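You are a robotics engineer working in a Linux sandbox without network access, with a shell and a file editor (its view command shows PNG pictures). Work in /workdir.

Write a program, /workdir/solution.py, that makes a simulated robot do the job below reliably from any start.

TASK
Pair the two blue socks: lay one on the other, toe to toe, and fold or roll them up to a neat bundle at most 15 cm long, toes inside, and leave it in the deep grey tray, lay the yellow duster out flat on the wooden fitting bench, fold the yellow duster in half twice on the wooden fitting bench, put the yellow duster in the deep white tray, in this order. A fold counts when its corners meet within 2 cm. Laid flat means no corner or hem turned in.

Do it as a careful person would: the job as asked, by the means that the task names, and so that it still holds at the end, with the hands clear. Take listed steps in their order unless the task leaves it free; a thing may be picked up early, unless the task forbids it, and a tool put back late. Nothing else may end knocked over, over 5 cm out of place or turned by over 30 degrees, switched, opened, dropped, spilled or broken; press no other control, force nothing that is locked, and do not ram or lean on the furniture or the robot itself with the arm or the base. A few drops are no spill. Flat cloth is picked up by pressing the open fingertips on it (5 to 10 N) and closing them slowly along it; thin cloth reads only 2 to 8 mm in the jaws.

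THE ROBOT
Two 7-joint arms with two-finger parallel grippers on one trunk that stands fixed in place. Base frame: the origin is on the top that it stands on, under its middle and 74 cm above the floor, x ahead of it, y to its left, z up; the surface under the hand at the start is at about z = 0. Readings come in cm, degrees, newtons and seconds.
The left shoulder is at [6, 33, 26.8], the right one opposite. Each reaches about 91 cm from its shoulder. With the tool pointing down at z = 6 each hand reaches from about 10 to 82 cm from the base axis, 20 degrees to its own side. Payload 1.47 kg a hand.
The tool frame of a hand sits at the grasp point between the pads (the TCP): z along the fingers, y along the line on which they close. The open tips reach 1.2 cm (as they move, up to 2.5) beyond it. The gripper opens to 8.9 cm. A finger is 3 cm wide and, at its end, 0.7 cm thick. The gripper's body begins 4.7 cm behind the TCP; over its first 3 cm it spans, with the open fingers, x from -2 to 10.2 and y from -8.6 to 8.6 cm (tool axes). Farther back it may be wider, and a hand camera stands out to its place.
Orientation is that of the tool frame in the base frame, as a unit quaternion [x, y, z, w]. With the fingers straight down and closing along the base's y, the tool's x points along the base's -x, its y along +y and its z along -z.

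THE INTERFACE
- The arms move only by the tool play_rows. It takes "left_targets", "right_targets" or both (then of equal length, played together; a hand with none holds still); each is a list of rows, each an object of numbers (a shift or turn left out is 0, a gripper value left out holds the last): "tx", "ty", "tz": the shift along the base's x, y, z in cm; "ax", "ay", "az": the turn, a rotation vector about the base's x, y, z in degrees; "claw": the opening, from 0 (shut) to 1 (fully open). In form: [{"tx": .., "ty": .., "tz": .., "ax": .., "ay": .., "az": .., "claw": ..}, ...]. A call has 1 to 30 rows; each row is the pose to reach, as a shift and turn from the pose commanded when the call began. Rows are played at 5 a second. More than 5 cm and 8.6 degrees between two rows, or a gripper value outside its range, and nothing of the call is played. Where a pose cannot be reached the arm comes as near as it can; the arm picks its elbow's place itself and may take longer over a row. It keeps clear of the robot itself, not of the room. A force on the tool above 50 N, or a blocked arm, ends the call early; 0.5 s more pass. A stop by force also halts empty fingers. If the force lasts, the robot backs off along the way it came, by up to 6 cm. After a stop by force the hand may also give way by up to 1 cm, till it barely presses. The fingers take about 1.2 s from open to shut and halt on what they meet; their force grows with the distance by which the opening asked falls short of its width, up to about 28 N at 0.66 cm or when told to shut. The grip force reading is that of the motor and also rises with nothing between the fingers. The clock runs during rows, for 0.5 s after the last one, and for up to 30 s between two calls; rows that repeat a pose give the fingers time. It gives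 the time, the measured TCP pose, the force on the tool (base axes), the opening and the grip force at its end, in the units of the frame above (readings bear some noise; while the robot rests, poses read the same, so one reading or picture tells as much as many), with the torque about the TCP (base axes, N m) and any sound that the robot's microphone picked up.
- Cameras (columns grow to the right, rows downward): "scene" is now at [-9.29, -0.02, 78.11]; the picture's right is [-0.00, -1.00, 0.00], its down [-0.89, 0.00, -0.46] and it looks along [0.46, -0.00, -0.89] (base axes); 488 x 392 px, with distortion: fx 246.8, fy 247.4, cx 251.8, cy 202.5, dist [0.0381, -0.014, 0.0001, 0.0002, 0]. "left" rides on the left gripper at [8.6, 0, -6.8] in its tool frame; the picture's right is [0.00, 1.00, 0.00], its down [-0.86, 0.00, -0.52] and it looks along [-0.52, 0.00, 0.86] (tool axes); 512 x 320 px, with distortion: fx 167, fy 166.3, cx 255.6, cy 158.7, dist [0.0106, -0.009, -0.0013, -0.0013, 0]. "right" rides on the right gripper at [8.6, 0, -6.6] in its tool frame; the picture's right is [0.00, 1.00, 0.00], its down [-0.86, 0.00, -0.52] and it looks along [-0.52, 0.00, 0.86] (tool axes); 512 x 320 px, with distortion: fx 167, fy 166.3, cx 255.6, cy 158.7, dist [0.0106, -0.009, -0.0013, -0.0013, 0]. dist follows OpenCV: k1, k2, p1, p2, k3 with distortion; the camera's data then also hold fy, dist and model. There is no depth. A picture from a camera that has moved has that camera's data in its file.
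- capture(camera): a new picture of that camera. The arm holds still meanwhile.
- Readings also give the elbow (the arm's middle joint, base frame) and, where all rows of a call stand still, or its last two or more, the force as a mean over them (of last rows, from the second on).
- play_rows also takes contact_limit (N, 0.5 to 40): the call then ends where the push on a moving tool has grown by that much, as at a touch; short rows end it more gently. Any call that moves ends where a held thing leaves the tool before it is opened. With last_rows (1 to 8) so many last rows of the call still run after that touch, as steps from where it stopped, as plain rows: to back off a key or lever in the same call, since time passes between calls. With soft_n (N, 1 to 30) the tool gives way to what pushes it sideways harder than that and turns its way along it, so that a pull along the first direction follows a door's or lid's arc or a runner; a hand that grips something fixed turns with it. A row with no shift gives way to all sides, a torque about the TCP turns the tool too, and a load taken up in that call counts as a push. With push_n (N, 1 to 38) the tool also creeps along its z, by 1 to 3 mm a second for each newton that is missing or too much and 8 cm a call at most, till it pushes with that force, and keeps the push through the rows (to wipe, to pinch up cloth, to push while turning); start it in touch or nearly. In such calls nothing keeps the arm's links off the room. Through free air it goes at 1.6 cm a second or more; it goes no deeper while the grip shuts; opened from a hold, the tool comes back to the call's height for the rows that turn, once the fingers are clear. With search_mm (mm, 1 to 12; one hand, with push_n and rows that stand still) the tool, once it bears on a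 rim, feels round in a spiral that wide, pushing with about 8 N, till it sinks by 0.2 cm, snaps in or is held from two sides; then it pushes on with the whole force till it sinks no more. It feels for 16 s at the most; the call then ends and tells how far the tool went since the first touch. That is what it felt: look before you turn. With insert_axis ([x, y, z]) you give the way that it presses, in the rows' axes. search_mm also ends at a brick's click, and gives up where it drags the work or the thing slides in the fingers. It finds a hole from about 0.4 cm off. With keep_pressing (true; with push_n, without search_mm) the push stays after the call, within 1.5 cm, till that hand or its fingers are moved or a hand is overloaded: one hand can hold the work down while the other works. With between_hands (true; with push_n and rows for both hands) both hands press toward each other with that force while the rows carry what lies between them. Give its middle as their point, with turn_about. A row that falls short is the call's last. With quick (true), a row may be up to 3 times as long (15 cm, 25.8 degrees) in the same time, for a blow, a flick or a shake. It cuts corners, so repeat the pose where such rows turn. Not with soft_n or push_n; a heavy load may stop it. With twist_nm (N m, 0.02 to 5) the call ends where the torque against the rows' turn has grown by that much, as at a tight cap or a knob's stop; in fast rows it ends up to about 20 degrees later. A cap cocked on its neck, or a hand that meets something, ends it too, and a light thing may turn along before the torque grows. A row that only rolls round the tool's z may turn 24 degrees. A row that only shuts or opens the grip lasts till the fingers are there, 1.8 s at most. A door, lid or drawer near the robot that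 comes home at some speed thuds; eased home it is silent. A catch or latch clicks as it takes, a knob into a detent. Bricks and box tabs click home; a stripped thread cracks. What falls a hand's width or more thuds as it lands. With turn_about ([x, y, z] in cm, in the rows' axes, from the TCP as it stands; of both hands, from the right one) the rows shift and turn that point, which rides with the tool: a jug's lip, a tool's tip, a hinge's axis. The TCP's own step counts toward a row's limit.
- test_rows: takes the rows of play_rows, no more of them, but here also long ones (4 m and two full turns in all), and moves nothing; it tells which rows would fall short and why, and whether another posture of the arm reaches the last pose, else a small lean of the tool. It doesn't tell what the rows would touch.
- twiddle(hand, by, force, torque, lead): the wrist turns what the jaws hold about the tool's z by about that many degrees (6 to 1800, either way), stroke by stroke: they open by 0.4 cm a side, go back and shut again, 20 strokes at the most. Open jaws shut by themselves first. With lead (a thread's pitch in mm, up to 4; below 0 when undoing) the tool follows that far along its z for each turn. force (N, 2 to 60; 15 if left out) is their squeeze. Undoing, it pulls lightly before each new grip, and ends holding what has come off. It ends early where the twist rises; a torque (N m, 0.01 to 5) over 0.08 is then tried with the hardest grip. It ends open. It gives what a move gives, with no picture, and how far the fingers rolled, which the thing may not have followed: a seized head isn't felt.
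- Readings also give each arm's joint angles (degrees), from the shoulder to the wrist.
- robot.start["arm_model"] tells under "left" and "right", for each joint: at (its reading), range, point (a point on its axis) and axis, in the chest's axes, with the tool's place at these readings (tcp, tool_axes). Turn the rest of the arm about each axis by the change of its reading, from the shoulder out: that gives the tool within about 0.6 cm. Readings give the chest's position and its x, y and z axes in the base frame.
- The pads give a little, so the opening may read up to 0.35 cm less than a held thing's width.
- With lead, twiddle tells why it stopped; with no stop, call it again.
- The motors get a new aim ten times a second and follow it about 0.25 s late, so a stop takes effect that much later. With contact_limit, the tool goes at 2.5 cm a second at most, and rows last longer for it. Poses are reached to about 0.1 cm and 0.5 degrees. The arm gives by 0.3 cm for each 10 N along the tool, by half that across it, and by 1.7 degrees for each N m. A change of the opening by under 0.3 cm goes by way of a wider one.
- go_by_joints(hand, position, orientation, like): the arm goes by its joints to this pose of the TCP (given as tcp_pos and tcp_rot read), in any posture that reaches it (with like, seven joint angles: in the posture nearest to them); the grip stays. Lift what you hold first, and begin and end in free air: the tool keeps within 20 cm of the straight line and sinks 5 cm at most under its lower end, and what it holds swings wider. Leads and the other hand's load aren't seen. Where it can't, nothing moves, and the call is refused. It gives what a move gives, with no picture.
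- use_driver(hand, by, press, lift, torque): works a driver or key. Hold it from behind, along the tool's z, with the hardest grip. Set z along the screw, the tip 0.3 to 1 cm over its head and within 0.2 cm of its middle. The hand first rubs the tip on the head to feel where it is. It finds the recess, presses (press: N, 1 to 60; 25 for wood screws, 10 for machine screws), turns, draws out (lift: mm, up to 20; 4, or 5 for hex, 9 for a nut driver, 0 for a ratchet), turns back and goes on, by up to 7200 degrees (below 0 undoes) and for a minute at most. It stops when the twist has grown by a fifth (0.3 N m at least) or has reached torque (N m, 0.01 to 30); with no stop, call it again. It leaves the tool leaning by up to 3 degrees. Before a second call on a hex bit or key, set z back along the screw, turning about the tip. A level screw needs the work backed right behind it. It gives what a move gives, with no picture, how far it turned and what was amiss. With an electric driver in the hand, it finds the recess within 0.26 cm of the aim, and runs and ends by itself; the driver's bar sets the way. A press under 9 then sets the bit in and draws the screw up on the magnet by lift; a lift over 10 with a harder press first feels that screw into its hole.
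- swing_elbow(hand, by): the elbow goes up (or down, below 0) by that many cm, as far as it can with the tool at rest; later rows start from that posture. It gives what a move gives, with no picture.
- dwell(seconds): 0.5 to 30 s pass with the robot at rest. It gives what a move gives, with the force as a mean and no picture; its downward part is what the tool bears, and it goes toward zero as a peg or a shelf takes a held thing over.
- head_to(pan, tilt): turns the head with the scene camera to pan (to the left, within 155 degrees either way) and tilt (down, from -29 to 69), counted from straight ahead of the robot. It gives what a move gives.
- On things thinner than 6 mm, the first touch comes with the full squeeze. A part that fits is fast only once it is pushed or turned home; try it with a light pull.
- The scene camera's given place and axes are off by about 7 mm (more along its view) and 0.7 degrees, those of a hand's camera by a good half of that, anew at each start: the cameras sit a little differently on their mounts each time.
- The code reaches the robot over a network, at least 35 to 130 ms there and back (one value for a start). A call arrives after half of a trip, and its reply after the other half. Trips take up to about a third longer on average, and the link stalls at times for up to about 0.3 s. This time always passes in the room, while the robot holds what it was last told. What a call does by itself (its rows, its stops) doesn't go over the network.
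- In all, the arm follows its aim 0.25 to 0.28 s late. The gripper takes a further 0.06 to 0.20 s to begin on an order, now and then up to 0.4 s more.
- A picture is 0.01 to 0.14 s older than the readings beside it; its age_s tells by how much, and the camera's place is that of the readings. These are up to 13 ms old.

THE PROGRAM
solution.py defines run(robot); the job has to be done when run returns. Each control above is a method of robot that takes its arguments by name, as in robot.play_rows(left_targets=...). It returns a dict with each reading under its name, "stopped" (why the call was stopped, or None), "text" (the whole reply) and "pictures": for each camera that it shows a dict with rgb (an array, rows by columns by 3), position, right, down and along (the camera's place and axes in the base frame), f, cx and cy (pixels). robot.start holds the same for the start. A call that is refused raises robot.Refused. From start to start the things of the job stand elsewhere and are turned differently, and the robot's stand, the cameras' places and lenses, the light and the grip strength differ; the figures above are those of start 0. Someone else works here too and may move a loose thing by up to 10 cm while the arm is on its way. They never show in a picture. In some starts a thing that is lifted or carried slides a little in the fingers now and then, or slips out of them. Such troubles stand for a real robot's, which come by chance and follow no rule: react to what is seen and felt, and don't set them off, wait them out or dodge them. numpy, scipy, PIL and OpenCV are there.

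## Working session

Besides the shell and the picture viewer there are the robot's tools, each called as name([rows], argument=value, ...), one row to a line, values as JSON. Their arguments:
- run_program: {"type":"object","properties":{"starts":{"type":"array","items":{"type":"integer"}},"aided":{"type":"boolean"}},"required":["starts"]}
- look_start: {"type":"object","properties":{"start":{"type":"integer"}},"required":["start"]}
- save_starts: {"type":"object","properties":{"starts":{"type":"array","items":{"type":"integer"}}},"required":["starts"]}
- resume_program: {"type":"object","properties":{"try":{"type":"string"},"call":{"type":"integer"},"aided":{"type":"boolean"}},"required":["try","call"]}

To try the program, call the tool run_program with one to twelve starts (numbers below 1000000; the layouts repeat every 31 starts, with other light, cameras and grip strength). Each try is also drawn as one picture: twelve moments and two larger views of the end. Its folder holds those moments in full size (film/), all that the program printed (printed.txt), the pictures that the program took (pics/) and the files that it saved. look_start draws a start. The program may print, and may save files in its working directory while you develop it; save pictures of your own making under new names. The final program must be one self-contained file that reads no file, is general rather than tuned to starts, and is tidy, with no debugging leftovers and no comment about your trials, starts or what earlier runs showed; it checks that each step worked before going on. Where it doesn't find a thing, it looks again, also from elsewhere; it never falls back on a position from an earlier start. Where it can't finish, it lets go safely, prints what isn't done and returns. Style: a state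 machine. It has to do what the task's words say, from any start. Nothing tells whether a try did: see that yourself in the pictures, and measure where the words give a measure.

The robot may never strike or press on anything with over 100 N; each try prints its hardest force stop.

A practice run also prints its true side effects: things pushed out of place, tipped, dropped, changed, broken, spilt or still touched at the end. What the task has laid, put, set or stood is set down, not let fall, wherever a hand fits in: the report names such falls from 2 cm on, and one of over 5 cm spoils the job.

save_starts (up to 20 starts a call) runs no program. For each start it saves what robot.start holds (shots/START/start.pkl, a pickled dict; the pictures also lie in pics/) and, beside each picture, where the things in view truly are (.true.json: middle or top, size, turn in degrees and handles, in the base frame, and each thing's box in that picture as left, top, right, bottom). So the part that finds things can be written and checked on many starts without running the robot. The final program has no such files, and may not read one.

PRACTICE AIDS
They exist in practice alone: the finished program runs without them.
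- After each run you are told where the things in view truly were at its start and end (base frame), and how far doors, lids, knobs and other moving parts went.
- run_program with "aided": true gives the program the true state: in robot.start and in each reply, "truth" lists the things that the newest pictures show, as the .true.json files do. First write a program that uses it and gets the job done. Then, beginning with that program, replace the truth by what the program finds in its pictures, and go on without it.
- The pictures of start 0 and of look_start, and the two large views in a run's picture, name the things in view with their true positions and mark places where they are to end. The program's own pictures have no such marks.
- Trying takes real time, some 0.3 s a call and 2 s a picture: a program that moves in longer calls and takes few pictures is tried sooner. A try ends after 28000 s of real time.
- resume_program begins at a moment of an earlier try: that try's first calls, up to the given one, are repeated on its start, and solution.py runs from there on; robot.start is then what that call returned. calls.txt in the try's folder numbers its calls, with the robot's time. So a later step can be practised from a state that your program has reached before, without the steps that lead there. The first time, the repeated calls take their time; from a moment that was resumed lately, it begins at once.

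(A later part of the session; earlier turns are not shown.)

```bash
cd /workdir; wc -l src/*.py solution.py; cat src/e_job.py
```

```text
   543 src/a_geometry.py
   380 src/b_vision.py
   308 src/c_arms.py
   418 src/d_plans.py
   426 src/e_job.py
    22 src/z_run.py
  2097 solution.py
  4194 total


# --------------------------------------------------------------------------------------------
# The job
# --------------------------------------------------------------------------------------------

PANS = (-70.0, 70.0, 0.0)
COLOUR = {"socks": is_blue, "duster": is_yellow}
BUNDLE_LENGTH = 15.0
FLAT_AREA = 760.0           # the least that the duster covers when nothing of it is turned in
PEEL_INSET, PEEL_PRESS, PEEL_HEIGHT = 2.8, 0.25, 24.0
FRESH_STARTS = 3            # how often a badly folded duster is opened again
ATTEMPTS = {"survey": 3, "draw_sock": 5, "lay_out_sock": 4, "stack_socks": 4, "fold_toes": 3, "fold_heels": 3, "stow_socks": 4,
            "drag_duster": 14, "spread_duster": 12, "fold_in_half": 6, "fold_in_quarter": 6, "stow_duster": 6, "peel_duster": 10}
SETBACKS = 15
STEPS = ("pairing the socks", "folding the socks to a bundle", "leaving the bundle in the grey tray", "laying the duster out flat",
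         "folding the duster in half", "folding it in half again", "putting it in the white tray")


class Job:
    """The state machine. Each state returns the next one. The states that act are followed by an
    inspection, which judges from a new picture how far the work has really come."""

    def __init__(self, robot):
        self.arms = Arms(robot)
        self.room = None
        self.inspection = self.survey
        self.done = 0           # how many of the steps have been seen to be done
        self.flaws = []         # what was left short of what is asked
        self.places = {}        # the box round each cloth where it is expected
        self.shapes = []        # the patches of the cloth that was looked at last
        self.sock_area = self.sock_length = None
        self.stack = None
        self.leg = None         # direction from the socks' heels to their cuffs
        self.sites = self.spread = None
        self.doubtful = []      # where the corners were let go by which it has just been laid out
        self.corners = []       # of the duster, to take it by
        self.halving = None
        self.least_score = -3.0     # of a plan for its folds; below that it is laid out elsewhere
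        self.folds = []         # the direction in which each of its folds went
        self.areas = []         # that it covered after each attempt to open it
        self.fresh_starts = 0

    # Finding things ---------------------------------------------------------------------------

    def patches(self, view, name, around, half=45.0):
        return [shape for shape in cloth_in(view, COLOUR[name], around, half=half) if self.room.bench.distance(shape.centre) < 3.0]

    def find(self, name):
        """The patches of a cloth, all of it in view of a hand's camera."""
        place = self.places[name]
        for _ in range(4):
            shapes = self.patches(self.arms.look(replace(place, size=place.size + 5.0)), name, place.centre)
            if not shapes:
                place = self.search(name)
                continue
            outline = np.vstack([shape.outline for shape in shapes])
            place = self.places[name] = Box.around(outline)
            if all(shape.whole for shape in shapes):
                return shapes
            cut = np.vstack([shape.outline[shape.unseen] for shape in shapes])
            place = Box.around(np.vstack([outline, cut + 8.0 * direction(cut - place.centre)]))
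        raise Setback(f"no clear view of the {name}")

    def search(self, name, views=()):
        """Roughly where a cloth is: from the head's pictures, else from a hand that goes over the bench."""
        bench = self.room.bench
        if not views:
            self.arms.travel({})
            views = [self.arms.scene(pan) for pan in PANS]
        tiles = (self.arms.look(Box(bench.centre + unit(bench.angle) * along, bench.angle, np.array([30.0, 50.0])))
                 for along in (45.0, -45.0, 15.0, -15.0))
        for group in chain([views], ([tile] for tile in tiles)):
            outlines = [shape.outline for view in group for shape in self.patches(view, name, bench.centre, 80.0)]
            if outlines:
                return Box.around(np.vstack(outlines))
        raise Setback(f"the {name} cannot be found")

    def find_trays(self, views=()):
        """Looks at the places where the bench has not been seen bare until both trays are found."""
        found, grid = [], Grid(self.room.bench.centre, 80.0, 1.0)
        unseen = Room(self.room.bench).free(grid.points) > 0
        reachable = np.max([self.room.margin(hand, Pose(grid.points, 1.0, heading(grid.points - SHOULDER[hand][:2]),
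                                                        direction(grid.points - SHOULDER[hand][:2]) * lean))
                            for hand in HANDS for lean in (-25.0, 0.0, 25.0)], axis=0) > 0
        for _ in range(10):
            for view in views:
                surfaces = Surfaces(view, grid, 0.0)
                unseen &= ~ndimage.binary_opening(surfaces.wood | surfaces.cloth)
            spot = grid.points.reshape(-1, 2)[(ndimage.distance_transform_edt(unseen) * np.where(reachable, 1.0, 0.3)).argmax()]
            views = [self.arms.look(Box(spot, 0.0, np.full(2, TRAY_SIDE)))]
            unseen &= norm(grid.points - spot) > 3.0
            for whiteness, tray in trays_in(views[0], self.room.bench, spot):
                if norm(tray.centre - spot) < 16.0 and all(norm(tray.centre - known.centre) > 12.0 for _, known in found):
                    found.append((whiteness, tray))
                    unseen &= tray.distance(grid.points) > 1.0
            if len(found) >= 2:
                found.sort(key=lambda entry: entry[0])
                self.room.trays = {"grey": found[0][1], "white": found[-1][1]}
                return
        raise Setback("the trays cannot be found")

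    def find_tray(self, name):
        """Looks at a tray again, which someone may have moved."""
        for _ in range(3):
            old = self.room.trays[name]
            view = self.arms.look(replace(old, size=old.size + 4.0))
            trays = [tray for whiteness, tray in trays_in(view, self.room.bench, old.centre)
                     if norm(tray.centre - old.centre) < 14.0 and whiteness * (1 if name == "white" else -1) > -1.0]
            if not trays:
                self.find_trays()
                continue
            tray = self.room.trays[name] = min(trays, key=lambda tray: norm(tray.centre - old.centre))
            if norm(tray.centre - old.centre) < 3.0:
                return tray
        raise Setback(f"no clear view of the {name} tray")

    def in_tray(self, name):
        return self.find_tray(name).distance(self.shapes[0].outline).max() < 0.8

    # Handling ---------------------------------------------------------------------------------

    def sight(self, name, shape, poses, spots, opening):
        """Brings the hands over poses; returns by how much a close look corrects a spot of the outline for each."""
        self.arms.travel(poses, {hand: opening for hand in poses})
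        shifts = {hand: shift_since(shape, self.arms.picture(hand), COLOUR[name], spots[hand]) for hand in poses}
        if any(shift is None for shift in shifts.values()):
            raise Setback(f"the {name} moved")
        return shifts

    def sight_targets(self, poses, spots, opening):
        """The same for the spots on which a fold is to land, which stay as they are if the hands cannot get over them."""
        with suppress(NoWay):
            return self.sight("duster", self.shapes[0], poses, spots, opening)
        return {hand: np.zeros(2) for hand in poses}

    def sight_corner(self, hand, turn, corner):
        """The same for one corner of the folded duster. Its layers may stand up, so the camera is brought right over it."""
        turns = turn + np.arange(-90.0, 91.0, 15.0)
        poses = Pose(corner - unit(turns) * CAMERA_IN_TOOL[0], CLEAR, turns)
        pose = poses.at(np.argmax(np.minimum(self.room.margin(hand, poses, alone=True), 0.5) - np.abs(turns - turn) / 200))
        return self.sight_targets({hand: pose}, {hand: corner}, HALVED.opening)[hand]

    def reach_for(self, name, shape, grips, opening):
        """Brings the hands over their grips; returns the grips as corrected by a close look."""
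        shifts = self.sight(name, shape, grips, {hand: grip.xy for hand, grip in grips.items()}, opening)
        return {hand: grip.shifted(shifts[hand]) for hand, grip in grips.items()}

    def take(self, name, shape, grips, opening, top=1.0, press=PRESS):
        grips = self.reach_for(name, shape, grips, opening)
        self.arms.pinch(grips, top, press)
        return grips

    def take_edge(self, name, flap, hand, grip, inward):
        self.arms.scoop(self.reach_for(name, self.shapes[0], {hand: grip}, flap.opening), inward, flap)

    def trail(self, hand, path):
        """Takes a pinched sock along a hanging path and lets it go."""
        for part, step in ((path[:4], 3.5), (path[4:5], 2.0), (path[5:], 2.5)):
            self.arms.glide({hand: part}, step)
            self.arms.check_hold([hand])
        self.arms.let_go([hand], TOE_JAWS)

    def fold_over(self, name, flap, inward, hand, grip, goal):
        """Carries the layers at an edge over to a goal."""
        self.take_edge(name, flap, hand, grip, inward)
        self.carry_over(hand, flap, inward, goal)

    def carry_over(self, hand, flap, inward, goal):
        self.arms.glide({hand: fold_path(self.arms.pose(hand), goal, flap.height, flap.lean)}, 2.0)
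        self.arms.check_hold([hand])
        self.release(hand, flap, inward)

    def release(self, hand, flap, inward):
        self.arms.open_from(hand, inward if flap.lean > 10 else -inward, flap.jaws)
        pose = self.arms.pose(hand)
        back = -pose.axes()[2] * 4.0
        self.arms.glide({hand: [pose.shifted(back[:2], back[2]), replace(pose.shifted(back[:2], 9.0), lean=np.zeros(2))]}, 2.0)

    def stow(self, name, flap, inward, tray_name):
        """Takes a folded cloth by an edge and lays it in a tray; returns the angle by which it was turned."""
        size, tray = self.shapes[0].extent(inward), self.room.trays[tray_name]
        hanging = flap.hanging(size[0])
        _, hand, grip, side = plan_stow(self.room, flap, self.shapes[0].end(-inward), inward, tray_scores(self.room, tray, flap, size))
        self.take_edge(name, flap, hand, grip, inward)
        upright = replace(self.arms.pose(hand), lean=np.zeros(2))
        lifted, over_rims = replace(upright.shifted(inward * 0.7 * (hanging - 3.0)), z=hanging + 3.5), hanging + TRAY_HEIGHT + 4.0
        self.arms.glide({hand: [upright.shifted(inward * 0.3, 2.0), lifted, replace(lifted, z=over_rims)]}, 1.5)
        for _ in range(3):
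            _, place, lying = plan_place(self.room, hand, tray, flap, size, side)
            path = lay_path(place, lying, hanging)
            self.arms.travel({hand: replace(path[0], z=over_rims)})
            self.arms.check_hold([hand])
            if not tray_gone(self.arms.picture(hand), tray):
                self.places[name] = tray
                self.arms.glide({hand: path}, 1.2)
                self.arms.open_from(hand, lying, flap.jaws)
                self.arms.glide({hand: [self.arms.pose(hand).shifted(up=up) for up in (4.0, 10.0)]}, 2.0)
                return heading(lying) - heading(inward)
            tray = self.find_tray(tray_name)
        raise Setback(f"the {tray_name} tray is not where it was seen")

    def put_down(self):
        """Sets whatever the hands hold down on the bench, and lets go."""
        shut = [hand for hand in HANDS if self.arms.holds(hand)]
        holding = [hand for hand in shut if self.arms.width(hand) > EMPTY]
        with suppress(Setback):
            if len(holding) == 1 and self.arms.pose(holding[0]).z > CLEAR:
                pose = self.arms.pose(holding[0])
                self.arms.travel({holding[0]: plan_rest(self.room, holding[0], pose.xy, pose.z)})
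        with suppress(Setback):
            if holding:
                self.arms.feel({hand: self.room.within_reach(hand, replace(self.arms.pose(hand), z=1.5)) for hand in holding}, 0.5, 4.0)
        with suppress(Setback):
            if shut:
                self.arms.let_go(shut, 4.5)

    # States: the survey and the socks ---------------------------------------------------------

    def survey(self):
        views = [self.arms.scene(pan) for pan in PANS]
        bench = bench_in(views)
        if bench is None:
            raise Setback("the bench cannot be found")
        self.room = self.arms.room = Room(bench)
        for view in views:
            view.balance(bench)
        self.arms.travel({})
        self.places = {name: self.search(name, views) for name in COLOUR}
        self.find_trays(views)
        return self.inspect_socks

    def inspect_socks(self):
        self.inspection = self.inspect_socks
        self.shapes = self.find("socks")
        singles = (self.shapes if len(self.shapes) > 1 else self.shapes[0].cut_at_notches())[:2]
        area, length = sum(shape.area for shape in self.shapes), self.shapes[0].box.size[0]
        if self.stack is None:
            self.sock_area, self.sock_length = area / 2, max(single.box.size[0] for single in singles)
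        if len(self.shapes) > 1 or area > 1.25 * self.sock_area or length > self.sock_length + 3.0:
            self.done = 0
            if len(singles) < 2 or any(single.area < 0.8 * self.sock_area or single.box.size[0] < 0.85 * self.sock_length for single in singles):
                return self.lay_out_sock
            self.stack = plan_stack(self.room, [Sock(single) for single in singles])
            return self.draw_sock if self.stack.cramped(self.room) else self.stack_socks
        self.done = 1
        if length > 0.8 * self.sock_length:
            return self.fold_toes
        stowed = length < TRAY_SIDE and self.in_tray("grey")
        if length > BUNDLE_LENGTH + 2.0 and not stowed:
            return self.fold_heels
        self.done = 2
        if not stowed:
            return self.stow_socks
        if length > BUNDLE_LENGTH + 0.5:
            self.flaws.append(f"the socks' bundle is {length:.0f} cm long")
        self.done = 3
        return self.inspect_duster

    def draw_sock(self):
        """Draws a sock's toe away from a tray, so that the hand fits in."""
        sock, lean, other = self.stack.cramped(self.room)[0]
        hand, grip, shift = plan_draw(self.room, sock, lean, other)
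        grip = self.take("socks", sock.shape, {hand: grip}, TOE_JAWS)[hand]
        self.arms.glide({hand: [grip.shifted(up=1.5), grip.shifted(shift, 1.5), grip.shifted(shift, 0.8)]}, 1.2)
        self.arms.let_go([hand], TOE_JAWS + 1.0)
        return self.inspect_socks

    def lay_out_sock(self):
        """Takes a sock that lies crumpled or askew by its farthest end, and lays it out beside the other again."""
        if self.stack is None:
            raise Setback("the two socks cannot be told apart")
        distance = self.stack.lower.shape.distance
        shape = max(self.shapes, key=lambda shape: distance(shape.outline).max())
        end = shape.outline[distance(shape.outline).argmax()]
        inward = direction(shape.points[norm(shape.points - end) < 7.0].mean(axis=0) - end)
        hand, grip, path = plan_lay_out(self.room, end, inward, self.stack.upper)
        self.take("socks", shape, {hand: grip}, TOE_JAWS, 2.5)
        self.places["socks"] = Box.around(np.vstack([self.stack.upper.shape.outline, self.stack.lower.shape.outline]))
        self.trail(hand, path)
        return self.inspect_socks

    def stack_socks(self):
        plan = self.stack
        grip = self.take("socks", plan.upper.shape, {plan.hand: plan.grip}, TOE_JAWS)[plan.hand]
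        self.leg = plan.lower.leg
        self.trail(plan.hand, plan.path(grip))
        self.places["socks"] = plan.lower.shape.box
        return self.inspect_socks

    def fold_toes(self):
        pair = Sock(self.shapes[0], self.leg)
        self.leg = pair.leg
        place = pair.cuff - pair.leg * TOES_SHORT + left_of(pair.leg) * pair.heel_side * TOES_ASIDE
        inward = direction(place - pair.toe)
        self.fold_over("socks", TOES, inward, *plan_flap(self.room, TOES, pair.toe, inward, place)[1:])
        self.places["socks"] = Box((pair.bend + pair.cuff) / 2, heading(pair.leg), np.array([24.0, 12.0]))
        return self.inspect_socks

    def fold_heels(self):
        shape = self.shapes[0]
        leg = self.leg = unit(wrap(shape.box.angle, heading(self.leg), 180.0))
        self.fold_over("socks", HEELS, leg, *plan_flap(self.room, HEELS, shape.end(-leg), leg, shape.end(leg))[1:])
        return self.inspect_socks

    def stow_socks(self):
        self.leg = turned(self.leg, self.stow("socks", BUNDLE, self.leg, "grey"))
        return self.inspect_socks

    # States: the duster -----------------------------------------------------------------------

    def inspect_duster(self):
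        self.inspection = self.inspect_duster
        self.shapes = self.find("duster")
        shape = self.shapes[0]
        self.corners = square_corners(shape)
        if self.corners and shape.area > FLAT_AREA and shape.box.size[1] > 0.9 * shape.box.size[0]:
            self.done, self.folds, self.areas = 4, [], []
            score, self.halving = plan_halving(self.room, self.corners)
            if score > self.least_score:
                return self.fold_in_half
            self.least_score -= 3.0
        stowed = shape.area < TRAY_SIDE ** 2 and self.in_tray("white") if len(self.folds) == 2 else False
        if len(self.folds) == 2 and self.fold_counts(shape, 1):
            self.folds.pop()
        if self.folds and (self.fold_counts(shape, len(self.folds)) or self.accept(shape)):
            self.done = 4 + len(self.folds) + stowed
            return None if stowed else self.stow_duster if len(self.folds) == 2 else self.fold_in_quarter
        self.done = 3
        self.corners = shape.corners()
        self.areas.append(shape.area)
        stuck = len(self.areas) > 3 and max(self.areas[-3:]) < 1.05 * max(self.areas[:-3])
        if self.folds or stuck or self.room.trays["white"].distance(shape.centre) < 0:
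            return self.peel_duster
        self.sites = self.sites or Sites(self.room)
        self.spread = plan_spread(self.room, self.sites, shape, self.corners, self.doubtful)
        return self.spread_duster if self.spread else self.drag_duster

    def fold_counts(self, shape, folds):
        """Whether the duster's outline is that of so many good folds, whose bulge and skew add a little to it."""
        over = unit(wrap(shape.box.angle, heading(self.folds[0]), 90.0))
        expected = self.halving.half.size[::-1] / [1, folds] + [0.5 * folds, 1.5]
        return np.abs(shape.extent(over) - expected).max() < 1.5 and shape.area > 0.86 * shape.box.size.prod()

    def accept(self, shape):
        """When no fresh start is left, a fold that is out is noted and kept."""
        if self.fresh_starts < FRESH_STARTS or shape.area > 2.6 * self.halving.half.size.prod() / 2 ** len(self.folds):
            return False
        self.flaws.append("the duster's corners may be more than 2 cm apart")
        return True

    def peel_duster(self):
        """Opens a doubled duster: lifts its top layer alone, from a little inside a corner."""
        shape = self.shapes[0]
        corners = [corner for corner in self.corners if all((corner.xy - shape.centre) @ over > 0 for over in self.folds)] or self.corners
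        self.fresh_starts += bool(self.folds)
        self.folds, self.areas = [], []
        self.pull([replace(corner, xy=corner.xy + corner.inward * PEEL_INSET) for corner in corners], 4.0, PEEL_PRESS, PEEL_HEIGHT)
        return self.inspect_duster

    def drag_duster(self):
        """Pulls the duster along by a corner, which opens it and shows its other corners."""
        self.pull(self.corners, 2.0, PRESS, 6.0)
        return self.inspect_duster

    def pull(self, corners, top, press, height):
        plans = [(plan_drag(self.room, corner), corner) for corner in corners]
        _, hand, grip, end = best((score + 8 * corner.quality() - 8 * (corner.quality() < 0.02), *plan) for (score, *plan), corner in plans)
        grip = self.take("duster", self.shapes[0], {hand: grip}, CORNER_JAWS, top, press)[hand]
        length, way = norm(end.xy - grip.xy), direction(end.xy - grip.xy)
        self.doubtful = []
        self.places["duster"] = Box(end.xy - 14.0 * way, heading(way), np.array([34.0, 26.0]))
        pull = [replace(end, xy=grip.xy + way * along, z=height) for along in (10.0, max(length - 0.8 * height, 11.0))]
        self.arms.glide({hand: [grip.shifted(up=height / 2), *pull, end]}, 3.5)
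        self.arms.let_go([hand], CORNER_JAWS + 0.5)

    def spread_duster(self):
        """Holds the duster up by two corners, draws its hem taut and trails it onto the bench."""
        plan = self.spread
        grips = self.take("duster", self.shapes[0], plan.grips, CORNER_JAWS, 1.5)
        self.places["duster"] = Box(plan.centre, heading(plan.ahead), np.full(2, SIDE))
        self.arms.glide(plan.carry(grips), 3.5)
        self.arms.check_hold(HANDS)
        self.arms.feel({hand: self.room.within_reach(hand, pose) for hand, pose in plan.hanging(SIDE + 4.0).items()}, 0.2, 2.5)
        gap = norm(self.arms.pose("left").xy - self.arms.pose("right").xy) - 0.4
        self.arms.glide({hand: [pose] for hand, pose in plan.hanging(gap).items()}, 2.5)
        self.arms.glide(plan.lay(gap), 2.5)
        self.doubtful = [pose.xy for pose in self.arms.poses().values()]
        self.arms.let_go(HANDS, CORNER_JAWS + 0.5)
        return self.inspect_duster

    def fold_in_half(self):
        shape, plan = self.shapes[0], self.halving
        above = {hand: replace(grip, xy=plan.goals[hand]) for hand, grip in plan.grips.items()}
        shifts = self.sight_targets(above, plan.targets, FLAT.opening)
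        self.arms.scoop(self.reach_for("duster", shape, plan.grips, FLAT.opening), plan.over, FLAT)
        self.folds, self.places["duster"] = [plan.over], plan.half
        paths = {hand: fold_path(self.arms.pose(hand), plan.goals[hand] + shifts[hand], FLAT.height) for hand in HANDS}
        slack = {hand: -0.3 * SIGN[hand] * unit(plan.half.angle) for hand in HANDS}
        self.arms.glide({hand: [pose.shifted(slack[hand]) for pose in path[:-1]] + path[-1:] for hand, path in paths.items()}, 2.5)
        self.arms.let_go(HANDS, FLAT.jaws)
        return self.inspect_duster

    def fold_in_quarter(self):
        """Takes both layers by the middle of an end, and aims so that the loose corners there land on the other two."""
        shape, (hem, depth) = self.shapes[0], self.halving.half.size
        over = unit(wrap(shape.box.angle, heading(self.halving.second), 180.0))
        over = direction(np.subtract(*(shape.tip(end, square_to(over, self.folds[0])) for end in (over, -over))))
        hems = square_to(over, self.folds[0])
        target, source = (shape.tip(end, hems) for end in (over, -over))
        aside, swerve = -hems * (depth / 2 + 1.0), SWERVE[bool(2 * depth > hem)] @ [over, hems]
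        _, hand, grip, goal = plan_flap(self.room, HALVED, source + aside, over, target + aside + swerve)
        shifts = [self.sight_corner(hand, grip.turn, corner) for corner in (target, source)]
        shift = self.sight("duster", shape, {hand: grip}, {hand: source}, HALVED.opening)[hand]
        self.arms.scoop({hand: grip.shifted(over * (shift @ over) + hems * (shifts[1] @ hems))}, over, HALVED)
        self.folds = [hems, over]
        self.places["duster"] = Box(shape.centre + 7.0 * over, shape.box.angle, np.full(2, SIDE / 2))
        self.carry_over(hand, HALVED, over, goal + shifts[0])
        return self.inspect_duster

    def stow_duster(self):
        """Takes it by its four corners, which cannot shift in the jaws."""
        inward = -unit(wrap(self.shapes[0].box.angle + 45.0, heading(sum(self.folds)), 90.0))
        angle = self.stow("duster", QUARTERED, inward, "white")
        self.folds = [turned(over, angle) for over in self.folds]
        return self.inspect_duster
```

```bash
cd /workdir; cat src/c_arms.py src/z_run.py
```

```text
# --------------------------------------------------------------------------------------------
# Arms
# --------------------------------------------------------------------------------------------

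PRESS = 0.45                # how far a pinch presses beyond the first touch
EMPTY = 0.15                # shut jaws that read less hold nothing


class Arms:
    """Moves, pinches and looks with either hand or both. Paths are given as {hand: [Pose, ...]}."""

    def __init__(self, robot):
        self.robot = robot
        self.room = None
        self.reading = robot.start
        self.aim = {hand: self.measured(hand) for hand in HANDS}
        self.opening = {hand: OPEN for hand in HANDS}
        self.leeway = 0.0       # how much of the arms' safety margin may be used up
        self.mount_errors = {hand: [] for hand in HANDS}

    def measured(self, hand):
        return np.array(self.reading[hand + "_tcp_pos"], float), Rotation.from_quat(self.reading[hand + "_tcp_rot"])

    def joints(self, hand):
        return np.array(self.reading[hand + "_joint angles"], float)

    def arm(self, hand):
        return Arm.at_joints(hand, self.joints(hand))

    def force(self, hand):
        return np.array(self.reading.get(hand + "_mean force", self.reading[hand + "_ft_force"]), float)

    def width(self, hand):
        return float(self.reading[hand + "_gripper_width"])

    def holds(self, hand):
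        return self.opening[hand] == 0.0

    def pose(self, hand):
        """The pose that a hand was told to take, with its turn counted the way that its wrist is wound."""
        pose = Pose.of_tool(*self.aim[hand], self.opening[hand])
        return replace(pose, turn=wrap(pose.turn, pose.turn - pose.roll(hand) + SIGN[hand] * self.joints(hand)[6]))

    def poses(self):
        return {hand: self.pose(hand) for hand in HANDS}

    def move(self, control, goals, **arguments):
        """Calls one of the robot's controls and returns why it stopped short of the goals, if it did."""
        try:
            self.reading = control(**arguments)
        except self.robot.Refused as refusal:
            raise NoWay(f"a move was refused: {refusal}")
        stopped = self.reading["stopped"]
        for hand in set(HANDS) - set(goals):
            if norm(self.measured(hand)[0] - self.aim[hand][0]) > 0.8:
                self.aim[hand] = self.measured(hand)
        for hand, goal in goals.items():
            position, rotation = self.measured(hand)
            miss = norm(position - goal.tcp(self.opening[hand]))
            astray = stopped or miss > 0.8 or np.degrees((rotation * goal.rotation().inv()).magnitude()) > 3
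            self.aim[hand] = (position, rotation) if astray else (goal.tcp(self.opening[hand]), goal.rotation())
            if miss > 2.0 and not stopped:
                stopped = f"the {hand} hand fell short"
        return stopped

    def play(self, rows, openings=None, **options):
        """Plays rows of poses, as many for each hand, with the jaws' opening for each row if it is to
        change. Returns why they were stopped, if they were."""
        def row(hand, pose, opening):
            position, rotation = self.aim[hand]
            values = (*(pose.tcp(opening) - position), *(pose.rotation() * rotation.inv()).as_rotvec(degrees=True), opening / OPEN)
            return dict(zip(("tx", "ty", "tz", "ax", "ay", "az", "claw"), map(float, values)))

        rows = {hand: list(zip(poses, repeat(self.opening[hand]) if openings is None else openings)) for hand, poses in rows.items()}
        for first in range(0, len(next(iter(rows.values()))), 30):
            part = {hand: steps[first:first + 30] for hand, steps in rows.items()}
            targets = {hand + "_targets": [row(hand, *step) for step in steps] for hand, steps in part.items()}
            self.opening.update({hand: steps[-1][1] for hand, steps in part.items()})
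            stopped = self.move(self.robot.play_rows, {hand: steps[-1][0] for hand, steps in part.items()}, **targets, **options)
            if stopped:
                return stopped
        return None

    def steer(self, rows, most_drift, **options):
        """Plays rows as far as they keep the arms clear, and sets elbows right on the way where they drift."""
        stalls = 0
        while stalls < 3:
            counts = {hand: self.safe_rows(hand, rows[hand], most_drift, alone=len(rows) == 1) for hand in rows}
            count = min(counts.values())
            stopped = self.play({hand: rows[hand][:count] for hand in rows}, **options)
            rows, stalls = {hand: rows[hand][count:] for hand in rows}, 1 if count else stalls + 1
            if stopped or not any(rows.values()):
                return stopped
            for hand in rows:
                if counts[hand] == count and stalls < 3:
                    self.set_elbow(hand, self.room.swivel[hand] + (stalls - 1) * SWIVEL / 2)
        raise NoWay("an arm would touch something")

    def safe_rows(self, hand, rows, most_drift, alone):
        """How many of the rows can be played before the elbow has to be set right."""
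        postures = follow(hand, self.joints(hand), rows, self.opening[hand])
        arm, unclear = Arm.at_joints(hand, postures), ~self.clear(hand, postures, alone)
        drift = np.abs(arm.swivel() - self.room.swivel[hand])
        if not unclear.any() and drift.max() < max(drift[0] + 3.0, most_drift):
            return len(rows)
        return np.argmax(np.r_[unclear, True] | np.r_[False, (drift > 10.0) & (arm.tip[:, 2] > 2.5)])

    def set_elbow(self, hand, swivel):
        """Brings an elbow to a swivel, in steps so small that the hand stays where it is."""
        pose = self.pose(hand)
        for _ in range(6):
            start, lack = self.joints(hand), swivel - self.arm(hand).swivel()
            if abs(lack) < 4.0:
                return
            between = swivel - lack + np.clip(lack, -13.0, 13.0)
            ends = self.room.postures(hand, replace(pose, swivel=between - self.room.swivel[hand]), self.opening[hand])
            step = min(ends - start, key=lambda step: np.abs(step).max())
            posture = follow(hand, start + step * min(25.0 / np.abs(step).max(), 1.0), [pose], self.opening[hand])[0]
            if np.abs(posture - start).max() > 35.0 or not self.clear(hand, sweep(start, posture), alone=True).all():
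                return
            self.swing(hand, pose, posture)
            if np.abs(self.joints(hand) - start).max() < 3.0:
                return

    def glide(self, paths, step=4.4):
        """Moves through the poses, step cm a row at most. Both hands pass their poses together."""
        stopped = self.steer(self.room.rows(self.poses(), paths, step), 22.0)
        if stopped:
            raise Setback(stopped)

    def feel(self, goals, step, force):
        """Moves toward the goals until a hand meets that much resistance; tells whether one did."""
        rows = in_rows(self.poses(), {hand: [goal] for hand, goal in goals.items()}, step)
        stopped = self.steer(rows, np.inf, contact_limit=force)
        if stopped and "as much as was asked" not in stopped:
            raise Setback(stopped)
        return bool(stopped)

    def clear(self, hand, postures, alone):
        """Which postures keep an arm off the walls, and if it moves alone also off the other arm."""
        now, then, other = self.arm(hand), Arm.at_joints(hand, postures), self.arm(OTHER[hand])
        off_other = then.gap(other) + self.leeway > min(now.gap(other) - 0.5, -3.0)
        off_walls = self.room.off_walls(then) + self.leeway > np.minimum(self.room.off_walls(now) - 0.2, -0.6)
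        return off_walls.all(axis=-1) & (off_other | (not alone))

    def swing(self, hand, goal, posture):
        """Goes to a pose by the joints."""
        if not self.clear(hand, sweep(self.joints(hand), posture), alone=True).all():
            raise NoWay(f"the {hand} arm would touch something")
        stopped = self.move(self.robot.go_by_joints, {hand: goal}, hand=hand, position=goal.tcp(self.opening[hand]).tolist(),
                            orientation=goal.rotation().as_quat().tolist(), like=posture.tolist())
        if stopped:
            raise Setback(stopped)

    def itinerary(self, legs):
        """How cramped it is to take the hands to poses one after the other, and the swings that do it."""
        joints, total, swings = {hand: self.joints(hand) for hand in HANDS}, 0.0, []
        for hand, goal in legs:
            ends = self.room.postures(hand, goal, self.opening[hand])
            if norm(Arm.at_joints(hand, ends[0]).centres - Arm.at_joints(hand, joints[hand]).centres).max() > 1.5:
                cramp, way = self.room.route(hand, joints[hand], ends, Arm.at_joints(OTHER[hand], joints[OTHER[hand]]))
                swings += [(hand, Arm.at_joints(hand, stop).pose(self.opening[hand]), stop) for stop in way[:-1]] + [(hand, goal, way[-1])]
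                total, joints[hand] = total + cramp, way[-1]
        return total, swings

    def rise(self, jaws):
        """Lifts the hands clear of the bench and sets their jaws. A hand that is held back by the robot's own parts slants toward home."""
        def paths(aside):
            return {hand: [replace(now.shifted(direction(self.room.home[hand].xy - now.xy) * aside * (now.z > TRAY_HEIGHT)), z=max(now.z, CLEAR))]
                    for hand, now in self.poses().items() if hand in hands}

        hands = [hand for hand, now in self.poses().items() if now.z < CLEAR - 1.5 or jaws[hand] != self.opening[hand]]
        self.opening.update(jaws)
        if hands:
            try:
                self.glide(paths(0.0))
            except Setback:
                self.glide(paths(6.0))

    def travel(self, goals, openings=()):
        """Takes hands through free air to their goals, one after the other, and a hand without one home."""
        goals = {hand: self.room.within_reach(hand, replace(goal, z=max(goal.z, CLEAR))) for hand, goal in goals.items()}
        goals = {**self.room.home, **goals}
        self.rise({**self.opening, **dict(openings)})
        plans = []
        for by_home, (first, second) in product((0, 1), OTHER.items()):
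            plans.append(self.itinerary([(second, self.room.home[second])] * by_home + [(first, goals[first]), (second, goals[second])]))
            if plans[-1][0] < 3 * STOP:
                break
        for hand, goal, posture in min(plans, key=lambda plan: plan[0])[1]:
            try:
                self.swing(hand, goal, posture)
            except NoWay:
                self.glide({hand: [unwound(hand, goal)]})

    def run_jaws(self, poses, openings):
        stopped = self.play(poses, openings)
        if stopped:
            raise Setback(stopped)

    def set_jaws(self, poses, opening, rest=1):
        """Slowly opens or closes the jaws with the fingertips kept at their height, then rests for some rows."""
        now = min(max(self.width(hand) for hand in poses), OPEN)
        openings = [*np.linspace(now, opening, 2 + int(abs(opening - now) / 0.9)), *[opening] * rest]
        self.run_jaws({hand: [pose] * len(openings) for hand, pose in poses.items()}, openings)

    def touch(self, grips, top):
        """Lowers the fingertips onto cloth that is no higher than top; returns how high each hand met it."""
        self.glide({hand: [replace(grip, z=top + 0.3)] for hand, grip in grips.items()}, 3.0)
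        heights = {}
        for hand, grip in grips.items():
            self.feel({hand: replace(grip, z=-0.3)}, 0.4, 3.5)
            heights[hand] = Pose.of_tool(*self.measured(hand), self.opening[hand]).z
        return heights

    def pinch(self, grips, top, press=PRESS):
        """Presses the open fingertips on cloth and closes them along it."""
        heights = self.touch(grips, top)
        self.set_jaws({hand: replace(grip, z=max(heights[hand] - press, 0.03)) for hand, grip in grips.items()}, 0.0, rest=2)
        self.check_hold(grips)

    def scoop(self, grips, inward, flap):
        """Takes layers of cloth by their edge: one fingertip presses them down and stays, while the
        other sweeps the edge in along the bench."""
        heights = self.touch(grips, flap.top)

        def pose(hand, width):
            tilt = min(np.degrees(np.arcsin(np.clip((heights[hand] - flap.sink) / (width + FINGER_END), 0.0, 1.0))), 22.0)
            return by_finger(grips[hand].xy + inward * flap.opening / 2, heights[hand] - flap.press, inward, grips[hand].turn, tilt, width)

        widths = [*np.linspace(flap.opening, flap.thickness, 2 + int((flap.opening - flap.thickness) / 0.4)), *[flap.thickness] * 4]
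        down = in_rows(self.poses(), {hand: [pose(hand, flap.opening)] * 2 for hand in grips}, 0.5)
        self.run_jaws(down, None)
        self.run_jaws({hand: [pose(hand, width) for width in widths] for hand in grips}, widths[:-4] + [0.0] * 4)
        self.check_hold(grips)

    def check_hold(self, hands):
        for hand in hands:
            if self.width(hand) < EMPTY:
                raise Setback(f"the {hand} hand holds nothing")

    def let_go(self, hands, opening):
        poses = {hand: self.pose(hand) for hand in hands}
        self.set_jaws(poses, opening)
        self.glide({hand: [pose.shifted(up=3), pose.shifted(up=8)] for hand, pose in poses.items()}, 2.7)

    def open_from(self, hand, still, opening):
        """Opens the jaws so that the finger on one side stays where it is."""
        pose, now = self.pose(hand), self.width(hand)
        across = pose.axes()[1] * np.sign(pose.axes()[1][:2] @ still)
        widths = [*np.linspace(now, opening, 2 + int((opening - now) / 0.6)), opening]
        self.run_jaws({hand: [pose.shifted(across[:2] * (now - width) / 2, across[2] * (now - width) / 2) for width in widths]}, widths)

    def scene(self, pan, tilt=66.0):
        self.move(self.robot.head_to, {}, pan=pan, tilt=tilt)
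        return self.picture("scene")

    def picture(self, camera):
        view = View(self.robot.capture(camera=camera)["pictures"][camera])
        if camera != "scene":
            self.correct(view, camera)
            view.block(self.arm(OTHER[camera]))
            for base in SHOULDER.values():
                view.block(Balls([[*base[:2], z] for z in (3, 9, 15, 21, 27)], [6.0, 6.0, 6.5, 8.5, 10.0]))
        if self.room:
            view.balance(self.room.bench)
        return view

    def correct(self, view, hand):
        tcp, rotation = self.measured(hand)
        if self.opening[hand] > 2.5:
            error = view.mount_error(tcp, rotation, self.width(hand))
            if error is not None:
                self.mount_errors[hand].append(error)
        if self.mount_errors[hand]:
            view.position = view.position + rotation.apply(np.median(self.mount_errors[hand], axis=0))
        view.block_fingers(tcp, rotation, self.width(hand))

    def lookouts(self, hand, box):
        """The best poses from which a hand's camera has a box on the bench in view, clear of its fingers, each with its cost."""
        height, slant, roll = (v.ravel() for v in np.meshgrid((36.0, 44.0), np.arange(-24.0, 33.0, 8.0), np.arange(-135.0, 136.0, 22.5)))
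        now, outward = self.pose(hand), direction(box.centre - SHOULDER[hand][:2])
        turn = heading(outward) + roll
        poses = Pose(np.zeros(2), 0.0, turn, unit(turn) * 13.0 + outward * slant[:, None])
        camera = raised(box.centre - outward * (height * np.tan(np.radians(slant)))[:, None], height)
        tool = np.stack(poses.axes(), -2)
        tip = camera - poses.tcp(OPEN) - CAMERA_IN_TOOL @ tool
        poses = replace(poses, xy=tip[:, :2], z=tip[:, 2])
        right, down, along = np.einsum("ct,ntb,nmb->cnm", CAMERA_AXES, tool, raised(box.corners(), 0.0) - camera[:, None])
        cut = np.max([np.abs(right) - 1.4 * along, -down - 0.88 * along, down - 0.13 * along], axis=(0, 2))
        costs = (np.maximum(cut, 0.0) + height / 8 + np.abs(slant) / 4 + np.abs(turn - now.turn) / 90 + norm(poses.xy - now.xy) / 40
                 - 100 * np.minimum(self.room.margin(hand, poses, alone=True) - 1.5, 0.0))
        return [(costs[i], hand, poses.at(i)) for i in np.argsort(costs)[:4]]

    def look(self, box):
        """A picture of a part of the bench from above; by the hand that is holding something, if one is."""
        holding = [hand for hand in HANDS if self.holds(hand)]
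        least, choice = np.inf, None
        for cost, hand, pose in sorted(chain(*(self.lookouts(hand, box) for hand in holding or HANDS)), key=lambda option: option[0]):
            if cost + 2 * STOP < least:
                ends = self.room.postures(hand, pose, OPEN)
                cost += 2 * self.room.route(hand, self.joints(hand), ends, self.room.idle[OTHER[hand]])[0]
                least, choice = min((least, choice), (cost, (hand, pose)), key=lambda option: option[0])
        hand, pose = choice
        self.travel({hand: pose, OTHER[hand]: self.room.aside(OTHER[hand], box, self.room.arm(hand, pose))}, {} if holding else {hand: OPEN})
        return self.picture(hand)


def run(robot):
    job = Job(robot)
    state, attempts, setbacks = job.survey, Counter(), []
    while state:
        name = state.__name__
        attempts[name] += 1
        if attempts[name] > ATTEMPTS.get(name, np.inf) or len(setbacks) > SETBACKS:
            print(f"Giving up at {name}." + (f" Last setback: {setbacks[-1]}." if setbacks else ""))
            break
        try:
            state = state()
            job.arms.leeway = 0.0
        except (Setback, ValueError) as setback:
            setbacks.append(setback)
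            if isinstance(setback, NoWay) and state == job.inspection:
                job.arms.leeway = min(job.arms.leeway + 1.0, 3.0)
            job.put_down()
            state = job.inspection
    undone = [*STEPS[job.done:], *dict.fromkeys(job.flaws)]
    print("Not done: " + "; ".join(undone) + "." if undone else "The job is done.")
```

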